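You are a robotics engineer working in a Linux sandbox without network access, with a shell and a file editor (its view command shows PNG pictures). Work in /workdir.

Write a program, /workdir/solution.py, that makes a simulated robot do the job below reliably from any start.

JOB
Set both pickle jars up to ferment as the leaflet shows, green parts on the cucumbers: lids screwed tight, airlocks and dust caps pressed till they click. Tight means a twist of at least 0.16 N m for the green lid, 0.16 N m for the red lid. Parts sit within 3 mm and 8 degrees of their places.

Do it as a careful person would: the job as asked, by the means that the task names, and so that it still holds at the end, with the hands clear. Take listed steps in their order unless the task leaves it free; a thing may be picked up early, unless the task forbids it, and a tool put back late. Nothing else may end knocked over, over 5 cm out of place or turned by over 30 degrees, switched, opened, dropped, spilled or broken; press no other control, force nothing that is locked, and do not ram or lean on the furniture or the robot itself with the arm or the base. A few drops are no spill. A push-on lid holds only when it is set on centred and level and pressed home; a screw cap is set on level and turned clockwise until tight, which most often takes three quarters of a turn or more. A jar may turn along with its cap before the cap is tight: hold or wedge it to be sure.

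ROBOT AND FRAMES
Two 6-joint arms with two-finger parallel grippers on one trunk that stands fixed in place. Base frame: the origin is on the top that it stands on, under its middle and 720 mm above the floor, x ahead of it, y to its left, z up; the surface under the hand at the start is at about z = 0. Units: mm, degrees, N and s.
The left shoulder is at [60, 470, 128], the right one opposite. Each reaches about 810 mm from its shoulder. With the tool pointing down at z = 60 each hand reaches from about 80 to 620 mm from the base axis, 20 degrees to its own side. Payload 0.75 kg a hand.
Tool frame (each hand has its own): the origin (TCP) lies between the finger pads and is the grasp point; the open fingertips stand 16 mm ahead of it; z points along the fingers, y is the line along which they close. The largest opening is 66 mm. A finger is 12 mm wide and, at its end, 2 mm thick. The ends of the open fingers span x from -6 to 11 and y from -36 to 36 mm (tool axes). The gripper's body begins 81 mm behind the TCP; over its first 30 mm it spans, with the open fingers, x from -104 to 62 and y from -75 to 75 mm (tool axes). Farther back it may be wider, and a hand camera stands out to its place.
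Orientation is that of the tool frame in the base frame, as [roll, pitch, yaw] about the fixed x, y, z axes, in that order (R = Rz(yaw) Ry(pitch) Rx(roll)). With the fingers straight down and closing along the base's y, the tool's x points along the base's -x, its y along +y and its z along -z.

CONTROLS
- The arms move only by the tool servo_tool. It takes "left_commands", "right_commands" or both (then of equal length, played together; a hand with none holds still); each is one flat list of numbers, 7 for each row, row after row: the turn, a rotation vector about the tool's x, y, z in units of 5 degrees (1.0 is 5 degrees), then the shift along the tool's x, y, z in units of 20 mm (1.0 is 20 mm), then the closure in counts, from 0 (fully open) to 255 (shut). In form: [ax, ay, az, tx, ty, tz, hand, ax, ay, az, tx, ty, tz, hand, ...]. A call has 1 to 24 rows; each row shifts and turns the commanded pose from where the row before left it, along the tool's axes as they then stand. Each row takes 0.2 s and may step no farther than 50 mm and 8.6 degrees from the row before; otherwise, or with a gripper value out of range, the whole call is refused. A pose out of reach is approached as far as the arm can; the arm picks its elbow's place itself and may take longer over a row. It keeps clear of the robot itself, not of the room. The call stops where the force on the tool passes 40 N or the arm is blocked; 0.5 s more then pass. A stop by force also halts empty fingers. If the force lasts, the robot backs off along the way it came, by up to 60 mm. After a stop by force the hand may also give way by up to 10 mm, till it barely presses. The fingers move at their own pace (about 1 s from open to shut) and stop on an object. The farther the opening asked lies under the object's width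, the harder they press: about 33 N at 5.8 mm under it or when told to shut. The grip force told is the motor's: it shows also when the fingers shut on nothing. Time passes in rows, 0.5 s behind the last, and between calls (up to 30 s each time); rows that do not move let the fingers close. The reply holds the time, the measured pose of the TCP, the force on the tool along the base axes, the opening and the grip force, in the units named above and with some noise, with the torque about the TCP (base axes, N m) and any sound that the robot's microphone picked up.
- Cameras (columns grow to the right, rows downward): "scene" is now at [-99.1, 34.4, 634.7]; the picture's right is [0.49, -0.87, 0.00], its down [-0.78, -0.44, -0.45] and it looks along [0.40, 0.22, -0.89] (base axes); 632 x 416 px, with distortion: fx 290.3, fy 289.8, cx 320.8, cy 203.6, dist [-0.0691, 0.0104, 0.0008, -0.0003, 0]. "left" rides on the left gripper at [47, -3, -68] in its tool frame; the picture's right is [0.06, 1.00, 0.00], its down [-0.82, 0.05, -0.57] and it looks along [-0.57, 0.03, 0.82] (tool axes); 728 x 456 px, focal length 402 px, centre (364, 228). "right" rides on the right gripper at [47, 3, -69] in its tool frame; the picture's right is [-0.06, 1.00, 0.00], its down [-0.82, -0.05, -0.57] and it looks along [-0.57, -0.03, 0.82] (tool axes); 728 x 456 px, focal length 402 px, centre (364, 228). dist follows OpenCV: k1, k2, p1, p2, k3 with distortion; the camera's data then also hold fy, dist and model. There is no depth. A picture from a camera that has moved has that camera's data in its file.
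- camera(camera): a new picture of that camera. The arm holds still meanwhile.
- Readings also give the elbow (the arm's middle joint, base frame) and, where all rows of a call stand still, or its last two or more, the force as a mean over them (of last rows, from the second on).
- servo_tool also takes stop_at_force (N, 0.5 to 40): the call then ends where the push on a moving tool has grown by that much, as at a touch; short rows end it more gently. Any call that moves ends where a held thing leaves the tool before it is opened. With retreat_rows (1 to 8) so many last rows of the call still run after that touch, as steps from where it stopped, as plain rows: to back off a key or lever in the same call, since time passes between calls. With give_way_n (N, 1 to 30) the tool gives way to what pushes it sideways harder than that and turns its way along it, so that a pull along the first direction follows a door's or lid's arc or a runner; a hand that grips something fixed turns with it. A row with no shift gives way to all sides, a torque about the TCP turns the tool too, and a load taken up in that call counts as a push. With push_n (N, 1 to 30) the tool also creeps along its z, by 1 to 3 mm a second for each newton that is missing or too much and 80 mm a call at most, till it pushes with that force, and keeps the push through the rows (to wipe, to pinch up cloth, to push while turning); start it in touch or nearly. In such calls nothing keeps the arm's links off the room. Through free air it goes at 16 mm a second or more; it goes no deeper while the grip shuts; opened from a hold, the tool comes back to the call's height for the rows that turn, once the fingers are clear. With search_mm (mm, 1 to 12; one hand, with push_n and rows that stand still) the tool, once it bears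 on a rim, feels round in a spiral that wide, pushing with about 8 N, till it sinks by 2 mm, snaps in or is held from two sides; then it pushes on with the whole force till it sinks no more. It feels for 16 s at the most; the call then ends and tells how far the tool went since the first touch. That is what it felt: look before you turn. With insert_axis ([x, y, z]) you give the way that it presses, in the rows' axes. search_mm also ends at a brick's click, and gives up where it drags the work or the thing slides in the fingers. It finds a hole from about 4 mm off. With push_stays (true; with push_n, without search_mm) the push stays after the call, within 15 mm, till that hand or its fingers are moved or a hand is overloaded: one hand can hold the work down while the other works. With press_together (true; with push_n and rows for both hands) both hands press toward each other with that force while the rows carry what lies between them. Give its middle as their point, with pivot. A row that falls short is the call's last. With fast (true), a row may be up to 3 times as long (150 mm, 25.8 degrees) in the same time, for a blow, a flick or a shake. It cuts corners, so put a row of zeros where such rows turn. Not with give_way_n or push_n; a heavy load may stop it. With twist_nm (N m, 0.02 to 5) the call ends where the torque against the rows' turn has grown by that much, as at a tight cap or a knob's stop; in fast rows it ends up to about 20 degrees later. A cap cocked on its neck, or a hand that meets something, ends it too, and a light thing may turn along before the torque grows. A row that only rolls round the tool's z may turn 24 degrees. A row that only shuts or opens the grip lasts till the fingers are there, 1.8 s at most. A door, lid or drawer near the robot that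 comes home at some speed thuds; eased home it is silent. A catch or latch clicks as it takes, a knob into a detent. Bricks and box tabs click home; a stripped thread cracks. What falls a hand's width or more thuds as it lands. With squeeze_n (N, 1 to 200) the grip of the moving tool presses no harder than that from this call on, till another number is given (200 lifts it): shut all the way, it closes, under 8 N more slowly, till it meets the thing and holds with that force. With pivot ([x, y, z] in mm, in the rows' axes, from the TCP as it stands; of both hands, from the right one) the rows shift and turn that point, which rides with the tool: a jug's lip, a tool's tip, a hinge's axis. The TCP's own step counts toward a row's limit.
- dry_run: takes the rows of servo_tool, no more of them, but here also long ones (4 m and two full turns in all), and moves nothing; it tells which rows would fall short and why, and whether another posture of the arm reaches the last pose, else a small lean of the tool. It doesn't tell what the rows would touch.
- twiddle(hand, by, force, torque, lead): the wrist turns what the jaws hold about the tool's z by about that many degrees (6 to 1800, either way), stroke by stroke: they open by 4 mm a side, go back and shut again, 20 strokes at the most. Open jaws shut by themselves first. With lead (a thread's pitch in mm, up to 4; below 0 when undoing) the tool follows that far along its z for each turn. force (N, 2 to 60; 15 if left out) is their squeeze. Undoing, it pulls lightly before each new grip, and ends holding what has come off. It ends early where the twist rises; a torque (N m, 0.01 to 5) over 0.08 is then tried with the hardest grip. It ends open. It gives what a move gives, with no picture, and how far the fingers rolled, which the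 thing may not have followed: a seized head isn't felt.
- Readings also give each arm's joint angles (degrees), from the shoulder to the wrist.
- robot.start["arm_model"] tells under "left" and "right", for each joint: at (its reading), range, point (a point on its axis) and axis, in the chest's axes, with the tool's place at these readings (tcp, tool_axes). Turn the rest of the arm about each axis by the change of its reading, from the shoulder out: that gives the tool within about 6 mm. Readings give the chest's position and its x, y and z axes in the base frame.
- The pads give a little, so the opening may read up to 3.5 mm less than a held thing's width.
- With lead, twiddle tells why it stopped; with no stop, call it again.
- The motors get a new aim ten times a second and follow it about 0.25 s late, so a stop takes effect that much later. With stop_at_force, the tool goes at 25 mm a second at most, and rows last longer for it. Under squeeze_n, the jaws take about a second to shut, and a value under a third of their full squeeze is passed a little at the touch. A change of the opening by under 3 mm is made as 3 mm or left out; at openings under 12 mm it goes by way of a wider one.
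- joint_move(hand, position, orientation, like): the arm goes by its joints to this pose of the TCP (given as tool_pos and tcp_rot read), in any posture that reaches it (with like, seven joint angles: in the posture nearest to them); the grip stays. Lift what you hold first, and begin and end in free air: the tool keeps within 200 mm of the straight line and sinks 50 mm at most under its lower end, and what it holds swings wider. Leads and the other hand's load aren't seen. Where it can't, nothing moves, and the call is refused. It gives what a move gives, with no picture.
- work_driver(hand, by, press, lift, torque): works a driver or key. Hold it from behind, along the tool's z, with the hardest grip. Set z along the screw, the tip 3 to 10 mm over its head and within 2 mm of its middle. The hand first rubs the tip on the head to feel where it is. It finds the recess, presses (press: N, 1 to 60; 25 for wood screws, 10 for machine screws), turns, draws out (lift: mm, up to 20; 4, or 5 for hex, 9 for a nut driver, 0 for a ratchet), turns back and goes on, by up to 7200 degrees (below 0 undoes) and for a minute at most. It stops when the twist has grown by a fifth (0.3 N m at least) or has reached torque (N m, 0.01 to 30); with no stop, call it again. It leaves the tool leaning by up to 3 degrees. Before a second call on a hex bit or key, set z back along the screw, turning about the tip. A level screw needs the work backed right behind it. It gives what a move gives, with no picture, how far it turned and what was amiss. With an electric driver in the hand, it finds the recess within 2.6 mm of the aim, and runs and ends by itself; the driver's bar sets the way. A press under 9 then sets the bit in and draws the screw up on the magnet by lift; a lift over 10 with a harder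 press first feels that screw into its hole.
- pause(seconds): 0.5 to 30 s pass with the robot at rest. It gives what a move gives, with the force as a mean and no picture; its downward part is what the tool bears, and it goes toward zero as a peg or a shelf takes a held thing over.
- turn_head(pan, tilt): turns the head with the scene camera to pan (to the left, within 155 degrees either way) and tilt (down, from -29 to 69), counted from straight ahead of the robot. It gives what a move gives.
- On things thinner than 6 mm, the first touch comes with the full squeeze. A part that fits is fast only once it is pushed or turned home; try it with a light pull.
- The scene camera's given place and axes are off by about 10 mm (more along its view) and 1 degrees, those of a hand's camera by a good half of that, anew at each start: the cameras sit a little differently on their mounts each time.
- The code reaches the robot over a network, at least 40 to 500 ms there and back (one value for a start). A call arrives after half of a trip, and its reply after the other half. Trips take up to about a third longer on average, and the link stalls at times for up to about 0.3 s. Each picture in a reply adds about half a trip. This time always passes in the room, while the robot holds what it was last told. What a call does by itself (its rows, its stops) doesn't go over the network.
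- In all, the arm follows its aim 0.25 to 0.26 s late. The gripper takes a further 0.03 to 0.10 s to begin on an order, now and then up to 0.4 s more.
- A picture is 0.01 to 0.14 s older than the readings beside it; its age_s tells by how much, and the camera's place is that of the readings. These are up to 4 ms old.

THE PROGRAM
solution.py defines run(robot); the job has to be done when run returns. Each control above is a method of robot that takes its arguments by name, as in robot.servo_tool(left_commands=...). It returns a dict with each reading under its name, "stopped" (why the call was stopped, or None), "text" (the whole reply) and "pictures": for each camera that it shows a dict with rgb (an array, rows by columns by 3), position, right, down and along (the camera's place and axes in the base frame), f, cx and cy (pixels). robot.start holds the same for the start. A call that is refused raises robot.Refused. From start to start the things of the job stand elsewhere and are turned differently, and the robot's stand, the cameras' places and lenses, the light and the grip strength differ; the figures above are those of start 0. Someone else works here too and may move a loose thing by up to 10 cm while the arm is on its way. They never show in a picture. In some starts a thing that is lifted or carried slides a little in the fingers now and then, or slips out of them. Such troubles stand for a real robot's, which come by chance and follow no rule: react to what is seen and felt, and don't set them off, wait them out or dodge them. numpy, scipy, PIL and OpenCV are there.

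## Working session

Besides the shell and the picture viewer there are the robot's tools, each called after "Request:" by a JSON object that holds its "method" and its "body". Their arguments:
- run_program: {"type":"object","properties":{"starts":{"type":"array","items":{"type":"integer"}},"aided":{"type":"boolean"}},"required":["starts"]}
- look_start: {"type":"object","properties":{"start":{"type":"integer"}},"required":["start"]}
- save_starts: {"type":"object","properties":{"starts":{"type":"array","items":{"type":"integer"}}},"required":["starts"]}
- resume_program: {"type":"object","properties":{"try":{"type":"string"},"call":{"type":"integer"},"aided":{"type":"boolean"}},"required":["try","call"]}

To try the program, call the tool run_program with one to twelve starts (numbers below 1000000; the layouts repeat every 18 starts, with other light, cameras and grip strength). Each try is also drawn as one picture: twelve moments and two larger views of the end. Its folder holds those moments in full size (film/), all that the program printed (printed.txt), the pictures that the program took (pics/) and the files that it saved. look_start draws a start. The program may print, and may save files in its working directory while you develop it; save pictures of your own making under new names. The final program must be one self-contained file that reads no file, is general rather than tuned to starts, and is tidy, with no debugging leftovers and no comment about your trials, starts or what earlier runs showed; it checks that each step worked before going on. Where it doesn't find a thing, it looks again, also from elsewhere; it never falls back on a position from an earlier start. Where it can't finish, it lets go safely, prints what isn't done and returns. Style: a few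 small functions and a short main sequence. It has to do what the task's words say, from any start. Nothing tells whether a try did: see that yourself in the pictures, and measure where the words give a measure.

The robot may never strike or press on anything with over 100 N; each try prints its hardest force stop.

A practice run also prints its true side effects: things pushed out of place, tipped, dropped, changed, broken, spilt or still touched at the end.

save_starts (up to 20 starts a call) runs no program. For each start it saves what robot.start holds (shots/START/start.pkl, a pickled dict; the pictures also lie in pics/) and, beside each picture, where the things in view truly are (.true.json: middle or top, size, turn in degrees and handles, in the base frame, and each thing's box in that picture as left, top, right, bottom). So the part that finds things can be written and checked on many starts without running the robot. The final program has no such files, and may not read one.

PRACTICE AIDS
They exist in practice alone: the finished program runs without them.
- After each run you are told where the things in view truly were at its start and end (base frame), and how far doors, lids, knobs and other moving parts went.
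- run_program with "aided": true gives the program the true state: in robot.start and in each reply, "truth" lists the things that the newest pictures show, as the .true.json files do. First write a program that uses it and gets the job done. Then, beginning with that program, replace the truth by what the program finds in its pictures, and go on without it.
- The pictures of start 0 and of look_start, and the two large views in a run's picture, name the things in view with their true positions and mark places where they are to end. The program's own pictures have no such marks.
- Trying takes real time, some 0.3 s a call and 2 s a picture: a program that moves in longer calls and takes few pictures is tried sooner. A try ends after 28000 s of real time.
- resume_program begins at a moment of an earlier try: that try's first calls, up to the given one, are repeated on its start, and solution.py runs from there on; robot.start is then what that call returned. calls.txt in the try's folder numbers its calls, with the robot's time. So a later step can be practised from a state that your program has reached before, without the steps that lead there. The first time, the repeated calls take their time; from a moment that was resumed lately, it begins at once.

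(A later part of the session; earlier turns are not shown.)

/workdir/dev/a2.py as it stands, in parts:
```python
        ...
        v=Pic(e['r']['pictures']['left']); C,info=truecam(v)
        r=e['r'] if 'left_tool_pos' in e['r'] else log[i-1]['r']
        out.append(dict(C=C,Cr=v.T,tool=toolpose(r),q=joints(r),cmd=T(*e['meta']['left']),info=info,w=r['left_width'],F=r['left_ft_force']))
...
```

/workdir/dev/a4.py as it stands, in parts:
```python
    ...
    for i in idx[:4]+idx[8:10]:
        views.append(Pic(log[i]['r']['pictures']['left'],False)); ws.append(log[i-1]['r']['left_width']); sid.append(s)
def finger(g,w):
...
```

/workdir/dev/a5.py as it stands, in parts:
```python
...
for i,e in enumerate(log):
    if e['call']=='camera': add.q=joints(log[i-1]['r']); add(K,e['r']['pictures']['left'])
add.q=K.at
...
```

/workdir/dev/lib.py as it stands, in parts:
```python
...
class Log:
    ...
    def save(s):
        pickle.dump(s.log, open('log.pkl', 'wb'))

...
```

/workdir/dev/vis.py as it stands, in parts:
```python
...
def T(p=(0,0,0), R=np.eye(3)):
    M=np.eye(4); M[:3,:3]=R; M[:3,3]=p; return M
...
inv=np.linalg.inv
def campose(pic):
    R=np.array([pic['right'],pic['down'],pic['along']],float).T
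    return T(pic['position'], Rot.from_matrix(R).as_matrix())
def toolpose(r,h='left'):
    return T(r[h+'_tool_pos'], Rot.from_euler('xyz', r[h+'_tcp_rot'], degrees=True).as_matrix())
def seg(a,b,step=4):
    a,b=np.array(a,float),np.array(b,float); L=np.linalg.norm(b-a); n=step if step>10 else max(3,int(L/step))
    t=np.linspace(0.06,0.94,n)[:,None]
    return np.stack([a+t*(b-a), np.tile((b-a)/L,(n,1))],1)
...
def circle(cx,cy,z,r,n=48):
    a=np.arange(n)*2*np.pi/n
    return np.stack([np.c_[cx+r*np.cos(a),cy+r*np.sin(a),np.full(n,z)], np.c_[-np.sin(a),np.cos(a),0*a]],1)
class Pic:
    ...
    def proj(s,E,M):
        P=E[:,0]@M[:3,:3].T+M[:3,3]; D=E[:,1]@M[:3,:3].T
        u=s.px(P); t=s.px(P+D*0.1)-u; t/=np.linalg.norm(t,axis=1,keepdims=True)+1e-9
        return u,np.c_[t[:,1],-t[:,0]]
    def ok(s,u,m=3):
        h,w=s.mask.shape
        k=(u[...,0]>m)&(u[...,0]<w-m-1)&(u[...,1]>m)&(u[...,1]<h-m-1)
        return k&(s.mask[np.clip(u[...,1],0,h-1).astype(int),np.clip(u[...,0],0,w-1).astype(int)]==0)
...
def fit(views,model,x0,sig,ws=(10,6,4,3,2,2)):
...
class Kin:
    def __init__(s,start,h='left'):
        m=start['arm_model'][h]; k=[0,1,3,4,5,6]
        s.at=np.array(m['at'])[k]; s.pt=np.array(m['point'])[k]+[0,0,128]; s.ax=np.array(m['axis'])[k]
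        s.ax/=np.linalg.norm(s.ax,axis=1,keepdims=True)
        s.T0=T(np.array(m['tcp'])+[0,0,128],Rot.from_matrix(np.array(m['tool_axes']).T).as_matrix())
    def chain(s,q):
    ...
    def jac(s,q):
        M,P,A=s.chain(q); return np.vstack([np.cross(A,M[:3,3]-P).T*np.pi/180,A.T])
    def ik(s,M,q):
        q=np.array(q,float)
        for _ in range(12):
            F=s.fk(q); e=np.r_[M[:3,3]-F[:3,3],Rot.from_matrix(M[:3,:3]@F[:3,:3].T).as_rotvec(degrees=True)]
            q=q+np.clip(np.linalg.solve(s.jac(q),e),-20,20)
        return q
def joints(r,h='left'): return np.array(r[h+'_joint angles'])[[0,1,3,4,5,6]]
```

View /tmp/a.png

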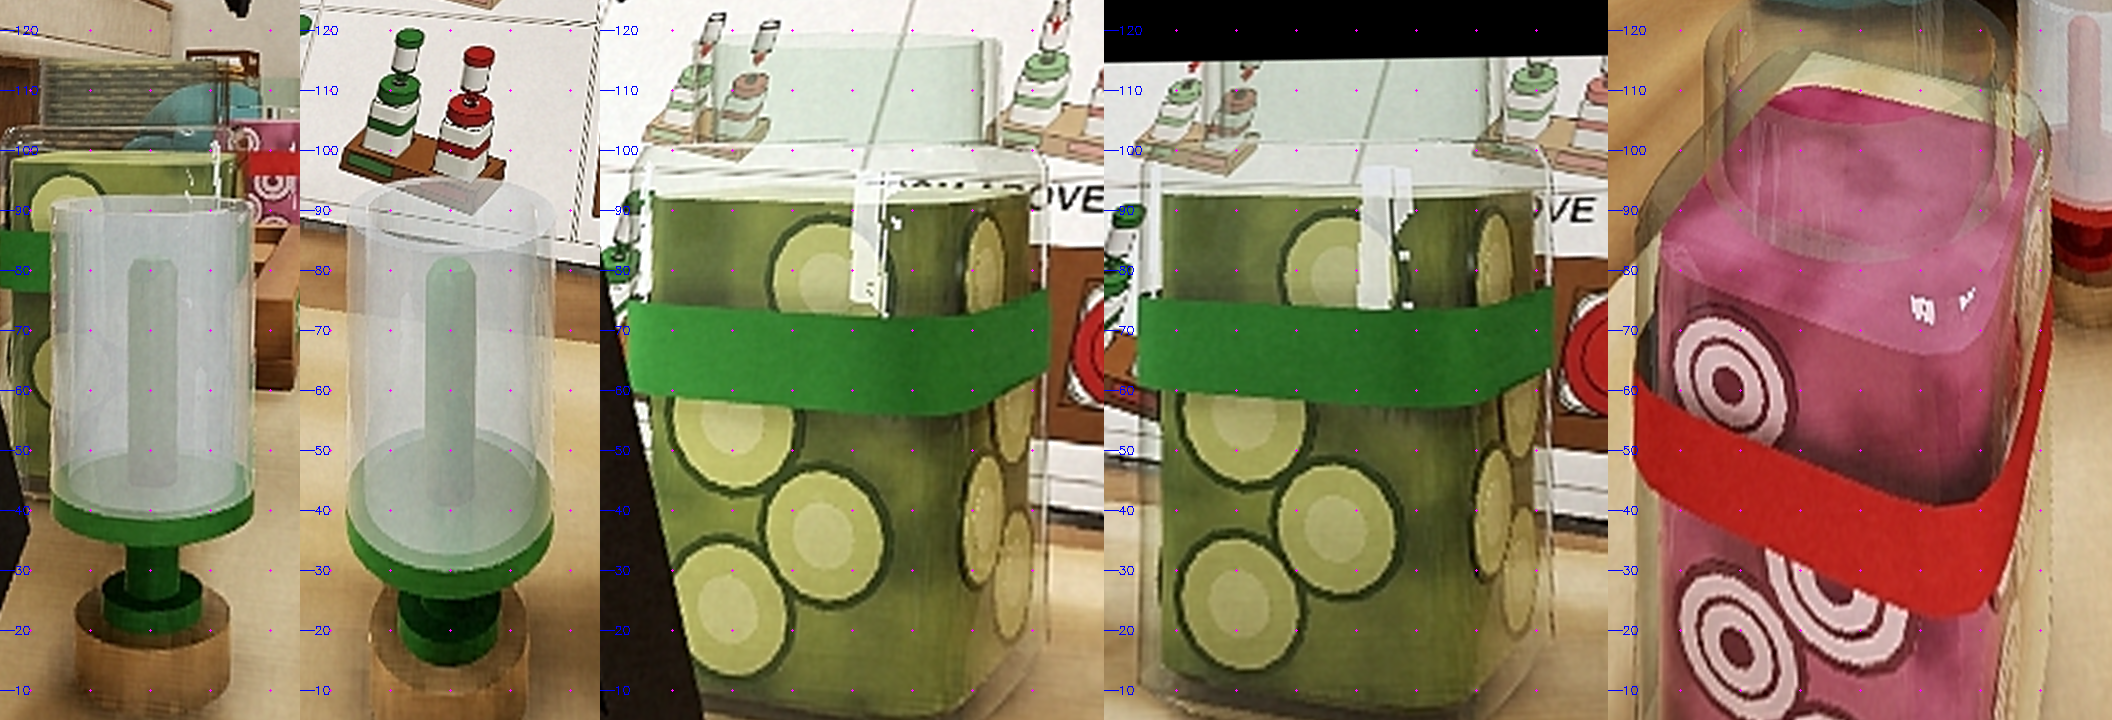

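```bash
cd /workdir/dev; cat > a6.py <<'EOF'
from vis import *
np.set_printoptions(suppress=True,linewidth=200)
V=pickle.load(open('/tmp/V.pkl','rb'))
def front(E,eye): 
    n=np.c_[E[:,1,1],-E[:,1,0]]; return ((eye[:2]-E[:,0,:2])*n).sum(1)>5
def rsq(cx,cy,z,h,rc):
    E=[]
    for k in range(4):
        R=Rot.from_euler('z',90*k,degrees=True).as_matrix()
        a=np.linspace(0.15,0.85,4)*np.pi/2
        e=np.concatenate([seg((h,-h+rc,0),(h,h-rc,0),11),np.stack([np.c_[h-rc+rc*np.cos(a),h-rc+rc*np.sin(a),0*a],np.c_[-np.sin(a),np.cos(a),0*a]],1)])
        E.append(e@R.T)
    E=np.concatenate(E); E[:,0]+=[cx,cy,z]; return E
def meas(name,c,g,kind='top',vs=None,f=circle):
    use=[]
    for k,v in enumerate(V):
        if vs is not None and k not in vs: continue
        E=f(*c,*g); m=v.ok(v.proj(E,inv(v.C))[0])
        if kind=='front': m&=front(E,v.C[:3,3])
        if m.sum()>10 and np.linalg.norm(v.C[:2,3]-c)<220: use.append((v,m))
    n=len(g)
    x,info=fit([u[0] for u in use],lambda x:[(f(c[0]+x[n],c[1]+x[n+1],*x[:n])[m],inv(v.C)) for v,m in use],list(g)+[0,0],[2]*n+[0.5,0.5],ws=(5,4,3,3,2,2))
    print(name,'z',(x[0]-12).round(2),'r',x[1:n].round(2),'dxy',x[n:].round(2),len(use),info['n'],info['tot'],info['rms'].round(2))
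meas('lid top',(226,345),(29,29.3)); meas('lid foot',(226,345),(12,29.5),'front'); meas('grommet',(226,345),(35,10)); meas('hole',(226,345),(35,5.3))
meas('cap top',(220,433),(23,20.5)); meas('cap foot',(220,433),(12,20.5),'front')
meas('float top',(220,503),(46,11)); meas('float foot',(220,503),(12,11),'front')
meas('weight top',(225,255),(22,20));meas('weight foot',(225,255),(12,20),'front'); meas('knob',(225,255),(35,7))
meas('cup out',(295,460),(90,17)); meas('cup in',(295,460),(90,14)); meas('base top',(295,460),(44,17),'front'); meas('base foot',(295,460),(40,17),'front');meas('flange',(295,460),(26,8),'front')
meas('neck out',(320,365),(117,25.5)); meas('neck in',(320,365),(117,22.5))
meas('band top',(320,365),(77,29,10),'front',f=rsq); meas('band foot',(320,365),(61,29,10),'front',f=rsq); meas('fill',(320,365),(93.5,26,8),f=rsq); meas('foot',(320,365),(12,28,9),'front',f=rsq)
meas('band top',(320,5),(77,29,10),'front',f=rsq); meas('band foot',(320,5),(61,29,10),'front',f=rsq); meas('fill',(320,5),(93.5,26,8),f=rsq)
for s in range(3):
    K,out=pickle.load(open(f'/tmp/004_start{s}.pkl','rb'))
    q=np.array([K.ik(o['tool'],o['q']) for o in out]); qc=np.array([K.ik(o['cmd'],o['q']) for o in out])
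    e=(qc-q)[1:]; dq=np.diff(q,axis=0); big=np.abs(np.diff(qc,axis=0)).max(1)>8
    for nm,k in (('big',big),('small',~big)):
        print(s,nm,' | '.join(f"{e[k&(dq[:,j]>0.5),j].mean():.2f}+-{e[k&(dq[:,j]>0.5),j].std():.2f} {e[k&(dq[:,j]<-0.5),j].mean():.2f}+-{e[k&(dq[:,j]<-0.5),j].std():.2f}" for j in range(6)))
EOF
python3 a6.py 2>/dev/null
```

```text
lid top z 16.98 r [29.2] dxy [-0.1   0.07] 7 138 170 0.22
lid foot z -0.74 r [28.97] dxy [-0.16  0.02] 4 45 67 0.27
grommet z 23.33 r [10.01] dxy [0.09 0.05] 1 30 31 0.14
hole z 21.6 r [5.43] dxy [-0.19  0.27] 1 33 43 0.23
cap top z 11.54 r [20.28] dxy [-0.2  -0.02] 6 171 198 0.26
cap foot z 0.72 r [20.39] dxy [-0.31  0.  ] 4 53 60 0.21
float top z 34.52 r [10.68] dxy [-0.33  0.1 ] 5 133 170 0.25
float foot z 1.09 r [10.71] dxy [-0.29 -0.11] 3 45 59 0.22
weight top z 10.24 r [19.93] dxy [-0.1   0.09] 5 113 158 0.22
weight foot z 0.88 r [20.04] dxy [ 0.08 -0.34] 6 64 97 0.31
knob z 22.05 r [6.81] dxy [-0.07 -0.22] 4 114 141 0.28
cup out z 79.09 r [17.] dxy [-0.19 -0.07] 8 215 295 0.26
cup in z 79.14 r [13.87] dxy [-0.39 -0.02] 8 208 307 0.27
base top z 33.1 r [17.14] dxy [-0.07  0.08] 7 92 122 0.21
base foot z 28.89 r [16.97] dxy [-0.06 -0.03] 7 81 112 0.24
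flange z 14.83 r [8.39] dxy [-0.06  0.03] 5 45 69 0.23
neck out z 106.0 r [25.46] dxy [-0.29  0.03] 7 142 199 0.28
neck in z 105.85 r [22.46] dxy [-0.21  0.05] 7 153 202 0.24
band top z 65.0 r [29.37 11.62] dxy [-0.17 -0.16] 5 82 105 0.26
band foot z 50.24 r [28.97 11.67] dxy [-0.23  0.06] 5 96 113 0.23
fill z 80.94 r [26.21 10.35] dxy [-0.28  0.06] 7 243 314 0.28
foot z 1.91 r [28.52 10.19] dxy [-0.12  0.07] 8 138 180 0.28
band top z 64.83 r [28.92 10.82] dxy [-0.11 -0.03] 1 25 28 0.18
band foot z 48.24 r [28.73  9.42] dxy [0.19 0.12] 1 16 26 0.18
fill z 81.23 r [26.16 10.5 ] dxy [0.07 0.06] 2 69 72 0.18
0 big 0.15+-0.08 -0.06+-0.08 | 0.11+-0.15 -0.62+-0.47 | 0.12+-0.34 -0.38+-0.24 | 0.29+-0.18 0.07+-0.16 | 0.13+-0.14 -0.14+-0.29 | 0.24+-0.16 -0.34+-0.16
0 small 0.03+-0.10 -0.10+-0.08 | nan+-nan -0.59+-0.00 | 0.36+-0.16 -0.64+-0.22 | nan+-nan nan+-nan | 0.33+-0.15 -0.26+-0.07 | 0.11+-0.08 -0.22+-0.12
1 big 0.01+-0.16 -0.09+-0.11 | 0.17+-0.24 -0.66+-0.45 | 0.21+-0.46 -0.43+-0.34 | 0.30+-0.19 0.07+-0.23 | 0.13+-0.24 -0.11+-0.34 | 0.22+-0.21 -0.35+-0.20
1 small 0.04+-0.08 -0.16+-0.11 | nan+-nan -0.76+-0.00 | 0.54+-0.18 -0.40+-0.27 | nan+-nan nan+-nan | 0.14+-0.15 -0.33+-0.09 | 0.12+-0.09 -0.31+-0.12
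2 big -0.06+-0.14 -0.13+-0.15 | 0.11+-0.30 -0.66+-0.38 | 0.20+-0.50 -0.57+-0.34 | 0.58+-0.21 0.28+-0.19 | 0.14+-0.24 -0.19+-0.31 | 0.07+-0.30 -0.44+-0.23
2 small -0.11+-0.14 -0.35+-0.17 | nan+-nan -0.64+-0.00 | 0.51+-0.34 -0.63+-0.37 | nan+-nan nan+-nan | 0.20+-0.13 -0.49+-0.21 | -0.03+-0.24 -0.56+-0.19
```

```bash
cd /workdir/dev
cat > a7.py <<'EOF'
from vis import *
np.set_printoptions(suppress=True,linewidth=200,precision=2)
log=pickle.load(open('../runs/005_start0/log.pkl','rb')); K=Kin(log[0]['r'])
k=0
for i,e in enumerate(log[1:47]):
    if e['call']!='servo_tool': continue
    r=e['r']; q=K.ik(toolpose(r),joints(r)); qc=K.ik(T(*e['meta']['left']),q)
    J=K.jac(q); J[:3]*=180/np.pi/1000
    if i>8 and (i<26 or i>38): print(i,'e',qc-q,'tau',-J.T@np.r_[r['left_ft_force'],r['left_ft_torque']],np.array(r['left_ft_force']))
EOF
python3 a7.py
```

```text
9 e [-0.29  0.18  0.39 -0.34  0.11  0.08] tau [-0.16  0.34  0.75 -0.09  0.37 -0.03] [ 0.4 -0.9  1.2]
11 e [ 0.18  0.38 -0.69  0.12  0.5  -0.04] tau [ 0.   -0.05 -0.64  0.02 -0.27  0.  ] [-1.4  0.6 -1.3]
12 e [ 0.38  0.41 -0.05 -0.34  0.01  0.65] tau [-0.06 -0.06 -0.15 -0.1   0.04 -0.01] [-0.2  0.  -0.6]
13 e [ 0.44  0.47  0.19  0.08 -0.33  0.45] tau [ 0.09  0.35  0.52  0.27 -0.15  0.02] [ 0.5 -0.4  2. ]
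15 e [-0.02  0.3  -0.46  0.63  0.16  0.39] tau [ 0.06 -0.2  -0.8  -0.27 -0.17 -0.01] [-0.6  1.9 -0.9]
17 e [-0.27 -0.39 -0.84  0.66  0.31 -0.26] tau [ 0.05 -0.38 -0.52 -0.04  0.11 -0.  ] [ 0.6 -0.3 -2.1]
18 e [-0.33  0.21 -0.69  0.65  0.11 -0.23] tau [ 0.03 -0.53 -1.28  0.05 -0.68 -0.01] [-1.8  2.8 -2. ]
19 e [-0.22 -1.04  0.43  0.7  -0.58 -0.41] tau [-0.03 -0.41  1.14 -0.07  0.85 -0.02] [ 2.6 -4.5 -0.6]
21 e [-0.05  0.29 -0.78  0.3   0.41  0.  ] tau [-0.08 -0.53 -1.24 -0.07 -0.64 -0.01] [-1.9  2.6 -2. ]
22 e [ 0.16 -0.75  0.17  0.37  0.33  0.32] tau [ 0.21 -0.3   0.75  0.07  0.81 -0.  ] [ 2.3 -2.6 -0.6]
23 e [ 0.19  0.38  0.35  0.38 -0.68  0.26] tau [-0.25  0.28  0.33 -0.15  0.    0.  ] [-0.4 -0.8  1. ]
24 e [ 0.13  0.3   0.24  0.5  -0.51  0.14] tau [ 0.15  0.52  0.42  0.06 -0.05  0.01] [0.5 0.1 1.8]
25 e [ 0.15  0.32  0.42  0.51 -0.7   0.15] tau [ 0.21  0.55  0.52  0.04  0.   -0.03] [ 0.7 -0.1  1.8]
39 e [ 0.16  0.77  0.66  0.53 -1.39  0.13] tau [ 0.07  5.49  1.69  0.   -1.48 -0.04] [-3.3  5.6 19. ]
40 e [ 0.21  1.49  0.87  0.42 -2.21  0.24] tau [-0.31 10.01  2.41 -0.18 -3.12 -0.01] [-8.1 11.5 35.3]
41 e [ 0.21  1.54  0.79  0.44 -2.09  0.22] tau [ 0.07 10.1   2.36  0.04 -3.18 -0.01] [-7.3 12.4 35.7]
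42 e [ 0.21  1.54  0.79  0.44 -2.09  0.22] tau [ 0.17  9.96  2.39  0.06 -3.11 -0.03] [-6.9 12.2 35.2]
43 e [ 0.14 -0.97 -0.19  0.49 -0.21  0.16] tau [-0.06 -0.8  -0.38 -0.01  0.19  0.03] [ 0.2 -0.5 -2.8]
44 e [ 0.14 -0.96 -0.12  0.47 -0.4   0.17] tau [ 0.43 -0.51 -0.23  0.21  0.16 -0.  ] [ 1.3  0.4 -1.9]
45 e [ 0.1   4.2   2.1   0.47 -6.55  0.  ] tau [ 0.08 -0.33 -0.66  0.05 -0.18  0.02] [-0.5  1.4 -0.9]
```

```bash
cd /workdir
cat > dev/core.py <<'EOF'
import cv2
import numpy as np
from numpy.linalg import inv, norm
from scipy.spatial.transform import Rotation

# ---------------------------------------------------------------- geometry (mm, degrees, 4 x 4 poses)

def frame(shift=(0, 0, 0), turn=(0, 0, 0)):
    pose = np.eye(4)
    pose[:3, :3] = cv2.Rodrigues(np.radians(np.array(turn, float)))[0]
    pose[:3, 3] = shift
    return pose


def nudge(x):
    return frame(x[:3], x[3:6])


def from_axes(origin, axes):
    return frame(origin, Rotation.from_matrix(np.transpose(axes)).as_rotvec(degrees=True))


def turn_of(pose):
    return Rotation.from_matrix(pose[:3, :3]).as_rotvec(degrees=True)


def gap(goal, pose):
    """The shift and turn, along the base axes, that lead from pose to goal."""
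    return np.r_[goal[:3, 3] - pose[:3, 3], turn_of(goal @ inv(pose))]


def carry(pose, points):
    return np.asarray(points) @ pose[:3, :3].T + pose[:3, 3]


def raised(pose, height):
    return frame((0, 0, height)) @ pose


def pointing(at, heading, lean=0, roll=0):
    """The tool at a point, fingers down and leaning toward the heading that its camera looks along."""
    return frame(at, (0, 0, heading)) @ frame(turn=(0, 180 - lean, 0)) @ frame(turn=(roll, 0, 0))


# ---------------------------------------------------------------- shapes: edge rows are point, tangent, near side only

def line(a, b, count):
    along = np.subtract(b, a)
    points = a + np.linspace(0.05, 0.95, count)[:, None] * along
    return np.c_[points, np.tile(along / norm(along), (count, 1)), np.zeros(count)]


def rim(z, half, corner=None, count=60, near=False, y=0):
    """A level rectangle with round corners; without a corner radius, a circle."""
    half = np.broadcast_to(half, 2)
    corner = half[0] if corner is None else corner
    angle = np.radians(np.arange(0.5, 361))
    outward = np.c_[np.cos(angle), np.sin(angle)]
    path = np.sign(outward) * (half - corner) + corner * outward
    length = np.r_[0, np.cumsum(norm(np.diff(path, axis=0), axis=1))]
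    at = (np.arange(count) + 0.5) * length[-1] / count
    x1, y1, x2, y2 = (np.interp(at + ahead, length, path[:, k]) for ahead in (0, 0.01) for k in (0, 1))
    step, flat = np.hypot(x2 - x1, y2 - y1), np.zeros(count)
    return np.c_[x1, y1 + y, flat + z, (x2 - x1) / step, (y2 - y1) / step, flat, flat + near]


BOARD_TOP, STAND_TOP, POCKET_Y, POCKET_FLOOR = 12, 30, 55, 8
EDGES = dict(
    board=np.r_[rim(0, (110, 355), 0.1, 260)],
    stand=np.r_[rim(STAND_TOP, (46, 100), 0.1, 120), rim(0, (46, 100), 0.1, 60, True),
                rim(STAND_TOP, 30.45, 0.1, y=POCKET_Y), rim(STAND_TOP, 30.45, 0.1, y=-POCKET_Y)],
    jar=np.r_[rim(105.5, 25.5), rim(105.5, 22.5), rim(81, 26.2, 10.4, 80), rim(65, 29.2, 11.5, 80, True),
              rim(49.5, 29.1, 11.5, 80, True)],
    weight=np.r_[rim(10, 19.9), rim(0.5, 20, near=True), rim(22.3, 6.8, count=24)],
    lid=np.r_[rim(17, 29.25, count=90), rim(23, 10, count=40), rim(0, 29.2, near=True)],
    airlock=np.r_[rim(78, 17), rim(78, 13.9), rim(32, 17.1, near=True), rim(28, 17, near=True)],
    float=np.r_[rim(34.3, 10.7), rim(0.5, 10.8, count=40, near=True)],
    cap=np.r_[rim(11.4, 20.3, count=80), rim(0.3, 20.4, near=True)])
# Cylinders (radius, foot, top): those whose sides show as edges, and those that a part fills.
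WALLS = dict(airlock=[(17, 32, 78)], float=[(10.9, 1, 33)])
BULK = dict(board=[], stand=[], jar=[(35, 0, 89), (25.5, 89, 105.5)], weight=[(20, 0, 10), (7, 10, 23)],
            lid=[(29.3, 0, 17), (10, 17, 23)], airlock=[(8.3, 0, 28), (17, 28, 78)], float=[(11, 0, 34.3)],
            cap=[(20.4, 0, 11.4)])
# One finger's outline as the hand camera sees it: tool x, distance from its pad's plane, tool z.
FINGER_EDGES = [((7, -0.06, 14.63), (-1, -0.12, 14.45), 12), ((-1.83, 0.16, 12), (-18.86, 4.95, -35), 30),
                ((9.15, 2.96, 13), (14.24, 13.74, -12), 30)]
FINGER_SHADOW = [(-22.5, 6, -45), (-1, 0, 14.5), (8.7, 0, 14.7), (8.8, 2.3, 14.7), (17.5, 21, -29), (19, 110, -29),
                 (-22.5, 110, -45)]


def finger_points(points, side, opening):
    return (np.array(points) + (0, opening / 2, 0)) * (1, side, 1)


def finger_edges(opening):
    return np.concatenate([line(*finger_points((a, b), side, opening), count)
                           for a, b, count in FINGER_EDGES for side in (-1, 1)])


def blocked(points, eye, cylinder, margin):
    """Which of the points an upright cylinder at the origin hides from the eye."""
    radius, foot, top = cylinder
    ray = eye - points
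    ends = (np.array([[foot - margin], [top + margin]]) - points[:, 2]) / (ray[:, 2] + 1e-9)
    first, last = np.maximum(ends.min(0), 0), np.minimum(ends.max(0), 1)
    nearest = np.clip(-(points[:, :2] * ray[:, :2]).sum(1) / ((ray[:, :2] ** 2).sum(1) + 1e-9), first, last)
    return (first < last) & (norm(points[:, :2] + nearest[:, None] * ray[:, :2], axis=1) < radius + margin)


class Thing:
    def __init__(self, kind, colour="", pose=None):
        self.kind, self.colour, self.pose = kind, colour, pose
        self.name = f"{colour} {kind}".strip()

    def edges(self, eye, others=(), pose=None):
        """Its edges that can be seen from the eye, in its own frame."""
        pose = self.pose if pose is None else pose
        own_eye = carry(inv(pose), eye)
        edges = EDGES[self.kind]
        facing = np.cross(own_eye - edges[:, :3], edges[:, 3:6])[:, 2]
        edges = edges[(edges[:, 6] == 0) | (facing > 0.05 * abs(own_eye[2]))]
        for radius, foot, top in WALLS.get(self.kind, ()):
            if norm(own_eye[:2]) > 1.3 * radius:
                for side in (-1, 1):
                    angle = np.arctan2(own_eye[1], own_eye[0]) + side * np.arccos(radius / norm(own_eye[:2]))
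                    x, y = radius * np.cos(angle), radius * np.sin(angle)
                    edges = np.r_[edges, line((x, y, foot), (x, y, top), 16)]
        if self.kind in ("weight", "lid"):
            edges = edges[~blocked(edges[:, :3], own_eye, BULK[self.kind][1], -0.4)]
        for other in others:
            if other is not self and other.pose is not None:
                for cylinder in BULK[other.kind]:
                    points = carry(inv(other.pose) @ pose, edges[:, :3])
                    edges = edges[~blocked(points, carry(inv(other.pose), eye), cylinder, 1)]
        return edges


# ---------------------------------------------------------------- pictures

class Picture:
    def __init__(self, data):
        self.rgb = data["rgb"]
        self.image = cv2.GaussianBlur(self.rgb.astype(np.float32), (0, 0), 0.8)
        self.pose = from_axes(data["position"], [data["right"], data["down"], data["along"]])
        self.focal = np.array([data["f"], data.get("fy", data["f"])])
        self.centre = np.array([data["cx"], data["cy"]]) - 0.5
        self.radial = data.get("dist", (0, 0))[:2]
        self.free = np.zeros(self.rgb.shape[:2], np.uint8)
        self.free[2:-2, 2:-2] = 1

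    def pixels(self, points):
        """Where points, given in the camera's frame, show."""
        flat = np.clip(points[..., :2] / np.maximum(points[..., 2:], 1), -1.8, 1.8)
        square = (flat ** 2).sum(-1, keepdims=True)
        return self.centre + self.focal * flat * (1 + square * (self.radial[0] + square * self.radial[1]))

    def sample(self, image, pixels):
        maps = pixels.astype(np.float32).reshape(len(pixels), -1, 2)
        values = cv2.remap(image, maps, None, cv2.INTER_LINEAR)
        return values.reshape(pixels.shape[:-1] + image.shape[2:])

    def mask_fingers(self, mount, opening):
        for side in (-1, 1):
            points = carry(inv(mount), finger_points(FINGER_SHADOW, side, opening))
            corners = (self.centre + self.focal * points[:, :2] / points[:, 2:]).astype(np.int32)
            cv2.fillPoly(self.free, [corners], 0)
            cv2.polylines(self.free, [corners], True, 0, 9)

    def project(self, edges, view):
        """Pixels and picture normals of edges; view is their frame in the camera's."""
        at = self.pixels(carry(view, edges[:, :3]))
        along = self.pixels(carry(view, edges[:, :3] + 0.1 * edges[:, 3:6])) - at
        return at, along[:, ::-1] * (1, -1) / (norm(along, axis=1, keepdims=True) + 1e-9)

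    def snap(self, edges, view, reach):
        """The picture's edges within reach (pixels) of these: their pixels, normals and weights."""
        at, normal = self.project(edges, view)
        steps = np.arange(-reach - 1, reach + 1.1, 0.5)
        spots = at[:, None] + steps[:, None] * normal[:, None]
        along = 1.5 * normal[:, None, ::-1] * (1, -1)
        colour = sum(self.sample(self.image, spots + k * along) for k in (-1, 0, 1)) / 3
        slope = norm(colour[:, 2:] - colour[:, :-2], axis=2)
        before, here, after, steps = slope[:, :-2], slope[:, 1:-1], slope[:, 2:], steps[2:-2]
        merit = ((here > before) & (here >= after)) * np.minimum(here, 25) * np.exp(-1.4 * (steps / reach) ** 2)
        merit *= self.sample(self.free, spots[:, 2:-2])
        best = np.arange(len(at)), merit.argmax(1)
        shift = steps[best[1]] + 0.25 * (before - after)[best] / np.minimum((before - 2 * here + after)[best], -1e-6)
        weight = np.clip((here[best] - 2.5) / 7, 0, 1) * (merit[best] > 0) * self.sample(self.free, at)
        return at + shift[:, None] * normal, normal, weight

    def support(self, edges, views, slack):
        """For each view, how well the picture shows an edge within slack (pixels) of each of these, 0 to 1."""
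        smooth = cv2.GaussianBlur(self.image, (0, 0), 0.5 * slack)
        points = np.einsum("vij,nj->vni", views[:, :3], np.c_[edges[:, :3], np.ones(len(edges))])
        at = self.pixels(points)
        along = self.pixels(points + 0.1 * np.einsum("vij,nj->vni", views[:, :3, :3], edges[:, 3:6])) - at
        along *= slack / (norm(along, axis=2, keepdims=True) + 1e-9)
        across, along = (norm(self.sample(smooth, at + d) - self.sample(smooth, at - d), axis=2)
                         for d in (along[..., ::-1] * (1, -1), along))
        free = self.sample(cv2.erode(self.free, np.ones((2 * int(slack) + 3,) * 2)), at)
        return np.maximum(across - along, 0) / (across + 15) * free


def fit(sights, views_of, spread, reaches=(6, 4, 3, 2, 2)):
    """Finds the numbers x, zero but for their spread, at which views_of(x) lays the edges of each
    (picture, edges) sight on the picture's own. Gives them and, for each sight, the share of edges that match."""
    spread = np.array(spread, float)
    x = np.zeros(len(spread))
    used = [k for k, (_, edges) in enumerate(sights) if len(edges)]

    def misses(numbers):
        views = views_of(numbers)
        return np.concatenate([((sights[k][0].pixels(carry(views[k], sights[k][1][:, :3])) - at) * normal).sum(1)
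                               for k, (at, normal, _) in zip(used, snaps)])

    for reach in reaches if used else ():
        views = views_of(x)
        snaps = [sights[k][0].snap(sights[k][1], views[k], reach) for k in used]
        miss, step = misses(x), np.zeros(len(x))
        slopes = np.stack([(misses(x + 1e-3 * unit) - miss) / 1e-3 for unit in np.eye(len(x))], 1)
        for _ in range(5):
            weight = np.concatenate([snap[2] for snap in snaps]) / (1 + (4 * (miss + slopes @ step) / reach) ** 2) ** 2
            step = -np.linalg.solve(slopes.T @ (slopes * weight[:, None]) + np.diag(spread ** -2),
                                    slopes.T @ (weight * miss) + x / spread ** 2)
        x = x + step
    return x, [matched(picture, edges, view) for (picture, edges), view in zip(sights, views_of(x))]


def matched(picture, edges, view):
    if not len(edges):
        return 0
    at = picture.project(edges, view)[0]
    found, _, weight = picture.snap(edges, view, 2)
    return ((weight > 0.05) & (norm(found - at, axis=1) < 1)).sum() / max(picture.sample(picture.free, at).sum(), 25)


def grid(*axes):
    return np.stack(np.meshgrid(*axes, indexing="ij"), -1).reshape(-1, len(axes))


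def span(half, step):
    return np.arange(-half, half + step / 2, step)


# ---------------------------------------------------------------- the arm

class Failed(Exception):
    """A step that did not work."""


class Arm:
    """The left arm. Poses are true ones: the readings, corrected by what its camera has found out."""
    JOINTS = [0, 1, 3, 4, 5, 6]
    STIFFNESS = np.array([6, 6, 4.5, 2.2, 2.2, 1])     # N m per degree of lag
    PLAY = np.array([0.1, 0.55, 0.45, 0.15, 0.25, 0.25])     # degrees by which friction holds a joint back

    def __init__(self, robot):
        self.robot = robot
        model, chest = robot.start["arm_model"]["left"], np.array(robot.start["chest position"])
        self.home, self.limits, points, axes = (np.array(model[key])[self.JOINTS] for key in ("at", "range", "point", "axis"))
        self.points, self.axes = points + chest, axes / norm(axes, axis=1, keepdims=True)
        self.home_tool = from_axes(model["tcp"] + chest, model["tool_axes"])
        self.offsets, self.drift, self.lag = np.zeros(6), np.eye(4), np.array([-self.PLAY, self.PLAY])
        self.closure, self.heard = 0, ""
        self.read(robot.start)
        self.aim = self.angles
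        self.read_mount = inv(self.chain(self.angles)[0]) @ Picture(robot.start["pictures"]["left"]).pose
        self.mount = self.read_mount

    def chain(self, angles):
        """The tool's pose at these joint angles, and its change for a degree of each."""
        pose, points, axes = np.eye(4), [], []
        for point, axis, angle in zip(self.points, self.axes, angles - self.home):
            points.append(carry(pose, point))
            axes.append(pose[:3, :3] @ axis)
            pose = pose @ frame(point, axis * angle) @ frame(-point)
        pose = pose @ self.home_tool
        return pose, np.c_[np.radians(np.cross(axes, pose[:3, 3] - points)), axes].T

    def solve(self, pose, angles):
        """Joint angles near the given ones that bring the tool to the pose, or None."""
        for _ in range(30):
            now, slopes = self.chain(angles)
            step = np.linalg.lstsq(slopes, gap(pose, now), rcond=None)[0]
            angles = angles + step / max(1, abs(step).max() / 25)
            if abs(step).max() < 1e-3:
                return angles
        return None

    def read(self, reply):
        self.reply = reply
        turn = Rotation.from_euler("xyz", reply["left_tcp_rot"], degrees=True).as_rotvec(degrees=True)
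        self.angles = self.solve(frame(reply["left_tool_pos"], turn), np.array(reply["left_joint angles"])[self.JOINTS])
        self.opening, self.force = reply["left_width"], np.array(reply["left_ft_force"])
        self.torque = np.array(reply["left_ft_torque"])

    @property
    def pose(self):
        return self.drift @ self.chain(self.angles + self.offsets)[0]

    def angles_for(self, pose):
        angles = self.solve(inv(self.drift) @ pose, self.angles + self.offsets)
        if angles is None:
            raise Failed("a pose is out of reach")
        return angles - self.offsets

    def send(self, aim, pace=30, rest=0, **options):
        """Takes the commanded pose on a straight line, pace mm a row, to that of these joint angles."""
        start, end = self.chain(self.aim)[0], self.chain(aim)[0]
        turn, shift = turn_of(inv(start) @ end), end[:3, 3] - start[:3, 3]
        roll = norm(turn[:2]) < 1e-3
        count = int(max(norm(shift) / pace, norm(turn) / (20 if roll else 8))) + 1
        rows = [[*turn / count / 5, *shift @ (start @ frame(turn=turn * k / count))[:3, :3] / count / 20, self.closure]
                for k in range(count)] + [[0] * 6 + [self.closure]] * rest
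        for first in range(0, len(rows), 24):
            self.read(self.robot.servo_tool(left_commands=np.ravel(rows[first:first + 24]).tolist(), **options))
            if self.reply["stopped"]:
                self.aim = self.angles
                raise Failed(self.reply["stopped"])
        self.aim = aim

    def move(self, goal, pace=30):
        """Moves toward the goal, aiming past it by what friction holds each joint back."""
        before, wanted = self.angles, self.angles_for(goal)
        way = wanted - before
        lag = np.where(abs(way) < 0.04, self.aim - before, self.lag[(way > 0) * 1, range(6)])
        self.send(wanted + lag, pace)
        lag, moved = self.aim - self.angles, self.angles - before
        if abs(way).max() < 8:
            for row, sign in enumerate((-1, 1)):
                known = (sign * moved > 0.12) | (sign * (lag - self.lag[row]) > 0)
                self.lag[row] += known * 0.8 * (lag - self.lag[row])

    def settle(self, goal, within=0.5):
        for tries in range(8):
            miss = gap(goal, self.pose)
            if norm(miss[:2]) < within and abs(miss[2]) < 2 * within and norm(miss[3:]) < within:
                break
            self.move(goal, 10)
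        print('   settle', tries, gap(goal, self.pose).round(2), self.lag.round(2).tolist())

    def grip(self, opening, **options):
        self.closure = round(255 * (1 - opening / 66))
        self.send(self.aim, rest=2, **options)

    def picture(self):
        picture = Picture(self.robot.camera(camera="left")["pictures"]["left"])
        self.angles = picture.angles = self.solve(picture.pose @ inv(self.read_mount), self.angles)
        picture.pose = self.pose @ self.mount
        return picture


# ---------------------------------------------------------------- looking

class Bench:
    """What is known of the things, and the ways to find out more."""

    def __init__(self, robot):
        self.robot, self.arm = robot, Arm(robot)
        self.board, self.stand = Thing("board"), Thing("stand")
        self.parts, self.placed, self.held = [], [], None

    def calibrate(self):
        """Finds the joints' offsets and the camera's mount from pictures of the stand, the board and the fingers."""
        arm, sights = self.arm, []
        fixed = [self.stand, self.board]
        bearing = arm.bearing = np.degrees(np.arctan2(*(self.stand.pose[:2, 3] - arm.points[0, :2])[::-1]))
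        pictures = []
        for heading, lean, roll, height in [(30, 0, 0, 320), (-50, 10, 8, 290), (-50, -12, -8, 260), (40, 15, -8, 250), (100, -10, 8, 280), (40, -14, 8, 230)]:
            camera = pointing((0, 0, 0), bearing + heading, lean, roll) @ arm.mount
            ray = camera[:3, :3] @ (0, -0.3, 1)
            eye = carry(self.stand.pose, (0, 0, STAND_TOP)) + ray * height / ray[2]
            arm.move(frame(eye - camera[:3, 3]) @ camera @ inv(arm.mount))
            picture = arm.picture()
            if not pictures:
                self.fit_mount(picture)
            picture.mask_fingers(arm.mount, arm.opening)
            pictures.append(picture)
            self.adjust(pictures)

    def fit_mount(self, picture):
        arm, edges = self.arm, finger_edges(self.arm.opening)
        trials = np.array([inv(arm.mount @ frame(shift)) for shift in grid(span(15, 1), span(15, 1), span(15, 3))])
        view = trials[picture.support(edges, trials, 5).mean(1).argmax()]
        x, match = fit([(picture, edges)], lambda x: [nudge(x) @ view], [4] * 3 + [1] * 3, (12, 8, 5, 3, 2))
        arm.mount = inv(nudge(x) @ view)
        self.finger_sight = (Picture.__new__(Picture), edges)
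        self.finger_sight[0].__dict__.update(picture.__dict__, free=picture.free.copy())
        print('mount', gap(inv(arm.read_mount) @ arm.mount, np.eye(4)).round(2), match)

    def adjust(self, pictures):
        arm, fixed, new = self.arm, [self.stand, self.board], pictures[-1]
        new.pose = arm.chain(new.angles + arm.offsets)[0] @ arm.mount
        edges = self.stand.edges(new.pose[:3, 3])[::2]
        wide = 7 if len(pictures) < 3 else 4
        trials = np.array([frame((0, 0, z), (a, b, c)) @ inv(new.pose) @ self.stand.pose
                           for a, b, c, z in grid(span(wide, 0.5), span(wide, 0.5), span(6, 2), span(10, 10))])
        score = new.support(edges, trials, 3).mean(1)
        new.start = trials[score.argmax()] @ inv(self.stand.pose)
        sights = [(new, thing.edges(new.pose[:3, 3], self.parts)) for thing in fixed]
        x, match = fit(sights[:1], lambda x: [nudge(x) @ new.start @ self.stand.pose], [10] * 3 + [3] * 3, (8, 6, 4, 3, 2))
        new.seen = inv(nudge(x) @ new.start @ self.stand.pose)
        print('view', score.max().round(2), np.round(match, 2), gap(self.stand.pose @ new.seen, new.pose).round(1))
        from scipy.optimize import least_squares
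        stand0, mount0 = getattr(self, 'stand0', self.stand.pose), getattr(self, 'mount0', arm.mount)
        self.stand0, self.mount0 = stand0, mount0
        def state(x):
            return np.r_[0, x[:5]], mount0 @ nudge(x[5:11]), stand0 @ frame(x[11:14], (0, 0, x[14]))
        def misses(x):
            offsets, mount, stand = state(x)
            out = [x / np.r_[1, 1, 3, 3, 3, [0.3] * 3, [0.15] * 3, 20, 20, 1, 3]]
            for p in pictures:
                error = inv(p.seen) @ inv(stand) @ arm.chain(p.angles + offsets)[0] @ mount @ inv(p.seen)
                error = p.seen @ error
                out.append(np.r_[error[:3, 3] / 0.4, turn_of(error) / 0.2])
            return np.concatenate(out)
        result = least_squares(misses, np.zeros(15), loss='soft_l1')
        old = self.stand.pose
        arm.offsets, arm.mount, self.stand.pose = state(result.x)
        self.board.pose = self.stand.pose @ inv(old) @ self.board.pose
        for part in self.parts:
            part.pose = self.stand.pose @ inv(old) @ part.pose
        print('  calib', result.x.round(2), np.abs(result.fun[15:]).max().round(1))

    def look(self):
        """A picture from the hand, its pose put right by the things that stand still."""
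        arm = self.arm
        arm.drift = np.eye(4)
        picture, tool = arm.picture(), arm.pose
        picture.mask_fingers(arm.mount, arm.opening)
        if self.held:
            self.held.pose = tool @ self.in_hand
        fixed = [self.stand, self.board]
        sights = [(picture, thing.edges(picture.pose[:3, 3], self.parts)) for thing in fixed]
        x, match = fit(sights, lambda x: [inv(tool @ nudge(x) @ arm.mount) @ thing.pose for thing in fixed],
                       [0.7] * 3 + [0.15] * 3, (5, 4, 3, 2, 2))
        arm.drift = tool @ nudge(x) @ inv(tool)
        picture.pose = arm.pose @ arm.mount
        print('   look', x.round(2), np.round(match, 2))
        return picture

    def measure(self, thing, picture, search, spread):
        """Corrects a thing's pose by a picture: trials over search (rows of shift and turn), then a fit."""
        eye, view = picture.pose[:3, 3], inv(picture.pose) @ thing.pose
        if len(search):
            trials = np.array([view @ nudge(x) for x in search])
            view = trials[picture.support(thing.edges(eye), trials, 2).mean(1).argmax()]
        edges = thing.edges(eye, [p for p in self.parts if p is self.held], picture.pose @ view)
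        x, (match,) = fit([(picture, edges)], lambda x: [view @ nudge(x)], spread)
        old, thing.pose = thing.pose, picture.pose @ view @ nudge(x)
        print('   measure', thing.name, gap(thing.pose, old).round(2), round(match, 2))
        return match
EOF
cat > dev/dbg.py <<'EOF'
import numpy as np, cv2, pickle
from core import *
np.set_printoptions(suppress=True, linewidth=200, precision=2)
NAMES={'cucumber jar':('jar','green'),'onion jar':('jar','red'),'green lid':('lid','green'),'red lid':('lid','red'),'green airlock':('airlock','green'),'red airlock':('airlock','red'),'green dust cap':('cap','green'),'red dust cap':('cap','red')}
LAYOUT={('jar','green'):(320,365),('jar','red'):(320,5),('weight','green'):(225,255),('weight','red'):(225,115),('lid','green'):(226,345),('lid','red'):(226,25),('airlock','green'):(295,460),('airlock','red'):(295,-90),('float','green'):(220,503),('float','red'):(220,-133),('cap','green'):(220,433),('cap','red'):(220,-63)}
def cheat(b):
    b.board.pose=frame((300,185,12)); b.stand.pose=frame((330,185,12))
    b.parts=[Thing(k,c,frame((*p,13 if k=='airlock' else 12))) for (k,c),p in LAYOUT.items()]
    return {(p.kind,p.colour):p for p in b.parts}
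def draw(pic, things, sc=1, others=()):
    im=pic.rgb[...,::-1].copy(); im[pic.free==0]//=2
    im=cv2.resize(im,None,fx=sc,fy=sc,interpolation=cv2.INTER_CUBIC)
    for t in things:
        if t.pose is None: continue
        E=t.edges(pic.pose[:3,3],others)
        if not len(E): continue
        for u in pic.project(E,inv(pic.pose)@t.pose)[0]:
            if abs(u).max()<1500: cv2.circle(im,tuple(np.round(((u+0.5)*sc-0.5)*16).astype(int)),12,(255,0,255) if t.kind in('stand','board') else (255,60,0),-1,cv2.LINE_AA,4)
    return im
cnt=[0]
def show(b,pic,things,tag=''):
    cnt[0]+=1
    im=draw(pic,things,1)
    cv2.imwrite(f'ov{cnt[0]:03d}_{tag}.jpg'.replace(' ','_'),im)
def truth(b,name):
    r=b.robot.camera(camera='scene')
    tr=r.get('truth'); 
    if tr is None: return
    tr=tr['things'] if isinstance(tr,dict) else tr
    for t in tr:
        if name in t['name']: print('   TRUTH',{k:v for k,v in t.items() if k not in('box','size')})
EOF
cat > solution.py <<'EOF'
import sys; sys.path.insert(0,'/workdir/dev')
from dbg import *
from lib import Log
def run(robot):
    robot=Log(robot)
    try: main(robot)
    finally: robot.save()
def main(robot):
    b=Bench(robot); P=cheat(b); arm=b.arm
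    b.calibrate()
    print(b.stand.pose[:3,3], turn_of(b.stand.pose))
    for key,z,head in [(('jar','green'),85,0),(('weight','green'),28,-120),(('lid','green'),18,-30),(('airlock','green'),80,0),(('float','green'),40,0),(('cap','green'),17,0),(('jar','red'),85,-90),(('lid','red'),18,-90)]:
        t=P[key]
        g=pointing(carry(t.pose,(0,0,z)),head)
        top=g.copy(); top[2,3]=220
        arm.move(top)
        for h in (100,45):
            arm.move(raised(g,h)); arm.settle(raised(g,h))
            pic=b.look(); b.measure(t,pic,[(x,y,0,0,0,0) for x,y in grid(span(6,1),span(6,1))],[2,2,0.5,0.01,0.01,3 if t.kind=='jar' else 0.01])
            show(b,pic,[t,b.stand,b.board],t.name)
        arm.move(top)
EOF
```

```text
(no output)
```

Request:
{"method": "run_program", "body": {"starts": [1]}}

```text
start 1: the program crashed; ended at 105 s after 102 calls; force stops 0; side effects: none; picture: runs/006_start1/film.png
truly, at the start (base frame, mm): cucumber jar middle [320.0, 365.0, 65.0], turned -90.0 degrees; pickle weight middle [225.0, 255.0, 24.0], turned -90.0 degrees; airlock float middle [220.0, 503.0, 29.0], turned -90.0 degrees; onion jar middle [320.0, 5.0, 65.0], turned -90.0 degrees; pickle weight middle [225.0, 115.0, 24.0], turned -90.0 degrees; airlock float middle [220.0, -133.0, 29.0], turned -90.0 degrees; green lid middle [226.0, 345.0, 24.0], turned -90.0 degrees; green airlock middle [295.0, 460.0, 51.0], turned -90.0 degrees; green dust cap middle [220.0, 433.0, 18.0], turned -90.0 degrees; red lid middle [226.0, 25.0, 24.0], turned -90.0 degrees; red airlock middle [295.0, -90.0, 51.0], turned -90.0 degrees; red dust cap middle [220.0, -63.0, 18.0], turned -90.0 degrees; teal gym shorts middle [409.0, -324.0, 34.0], its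 own corners (two of the hem, then the upper outer ends) [[363.0, -314.0, 1.0], [372.0, -443.0, 1.0], [476.0, -442.0, 5.0], [502.0, -294.0, 2.0]], the middle of its top edge [429.0, -400.0, 1.0], 18% lying open; jar stand middle [330.0, 185.0, 27.0], turned -90.0 degrees; pickling board middle [300.0, 185.0, 11.0], turned -90.0 degrees; pickling leaflet middle [543.0, 540.0, 133.0], turned -91.0 degrees
truly, at the end (base frame, mm): cucumber jar middle [320.0, 365.0, 65.0], turned -90.0 degrees; pickle weight middle [225.0, 255.0, 24.0], turned -90.0 degrees; airlock float middle [220.0, 503.0, 29.0], turned -90.0 degrees; onion jar middle [320.0, 5.0, 65.0], turned -90.0 degrees; pickle weight middle [225.0, 115.0, 24.0], turned -90.0 degrees; airlock float middle [220.0, -133.0, 29.0], turned -90.0 degrees; green lid middle [226.0, 345.0, 24.0], turned -90.0 degrees; green airlock middle [295.0, 460.0, 51.0], turned -90.0 degrees; green dust cap middle [220.0, 433.0, 18.0], turned -90.0 degrees; red lid middle [226.0, 25.0, 24.0], turned -90.0 degrees; red airlock middle [295.0, -90.0, 51.0], turned -90.0 degrees; red dust cap middle [220.0, -63.0, 18.0], turned -90.0 degrees; teal gym shorts middle [409.0, -324.0, 34.0], its own corners (two of the hem, then the upper outer ends) [[363.0, -314.0, 1.0], [372.0, -443.0, 1.0], [476.0, -442.0, 5.0], [502.0, -294.0, 2.0]], the middle of its top edge [429.0, -400.0, 1.0], 18% lying open; jar stand middle [330.0, 185.0, 27.0], turned -90.0 degrees; pickling board middle [300.0, 185.0, 11.0], turned -90.0 degrees; pickling leaflet middle [543.0, 540.0, 133.0], turned -91.0 degrees
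 0.2  0.   0.   0.  ] 0.97
   settle 1 [ 0.34  0.2   0.48 -0.21 -0.03 -0.13] [[-0.36, -0.62, -0.48, 0.01, 0.09, -0.66], [0.08, 0.09, 0.27, 0.7, 0.44, -0.1]]
   look [ 0.84  0.01  0.31  0.01 -0.02  0.05] [0.6  0.97]
   measure green lid [ 0.13  0.19  0.06  0.    0.   -0.  ] 0.81
   settle 3 [-0.04  0.09 -0.32  0.01  0.19  0.34] [[-0.36, -0.51, -0.7, -0.27, 0.11, -0.41], [0.18, 0.41, 0.12, 0.7, 0.29, -0.07]]
   look [ 0.43  0.32  0.51 -0.06  0.08 -0.03] [0.53 1.  ]
   measure green airlock [ 1.66 -0.61 -0.02  0.    0.    0.  ] 0.94
   settle 7 [ 0.17 -0.3  -0.53  0.19  0.13 -0.09] [[-0.14, -0.33, -0.59, -0.26, 0.12, -0.46], [-0.08, 0.3, 0.06, -0.03, 0.29, 0.16]]
   look [ 0.61  0.44  0.31 -0.02  0.1  -0.06] [0. 1.]
   measure green airlock [ 0.02 -0.07  0.17  0.   -0.    0.  ] 0.89
   settle 2 [-0.05  0.47  0.28  0.12  0.08  0.04] [[-0.14, -0.3, -0.59, -0.61, 0.11, -0.01], [0.35, 0.06, 0.19, -0.03, 0.29, 0.2]]
   look [ 0.34  0.08  0.36  0.01  0.1  -0.01] [0. 1.]
   measure green float [ 1.79 -0.23  0.26  0.    0.    0.  ] 0.92
   settle 2 [-0.27 -0.07 -0.35 -0.05  0.16  0.08] [[-0.06, -0.3, -0.59, -0.63, 0.07, -0.05], [0.34, 0.25, 0.34, -0.03, 0.29, 0.2]]
   look [ 0.95  0.05  0.23  0.01  0.08 -0.03] [0.   0.98]
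   measure green float [-0.5   0.03  0.4  -0.    0.    0.  ] 0.89
   settle 7 [ 0.37  0.46 -0.3  -0.14  0.06  0.04] [[-0.53, -0.31, -0.47, -0.08, 0.2, -0.75], [-0.17, -0.15, 0.28, 0.07, 0.38, -0.45]]
   look [ 0.41 -0.41  0.56  0.09  0.05 -0.07] [0. 1.]
   measure green cap [ 1.12 -0.55  0.31 -0.    0.    0.  ] 0.93
   settle 4 [ 0.23  0.43 -0.08  0.16 -0.17  0.07] [[-0.53, -0.31, -0.47, -0.29, -0.1, -0.31], [0.05, 0.44, 0.41, -0.08, 0.38, -0.03]]
   look [ 0.75 -0.07  0.35  0.03  0.08 -0.01] [0.   0.92]
   measure green cap [0.07 0.3  0.23 0.   0.   0.  ] 0.96
Traceback (most recent call last):
  File "solution.py", line 6, in run
    try: main(robot)
         ~~~~^^^^^^^
  File "solution.py", line 16, in main
    arm.move(top)
    ~~~~~~~~^^^^^
  File "/workdir/dev/core.py", line 324, in move
    before, wanted = self.angles, self.angles_for(goal)
                                  ~~~~~~~~~~~~~~~^^^^^^
  File "/workdir/dev/core.py", line 304, in angles_for
    raise Failed("a pose is out of reach")
core.Failed: a pose is out of reach
```

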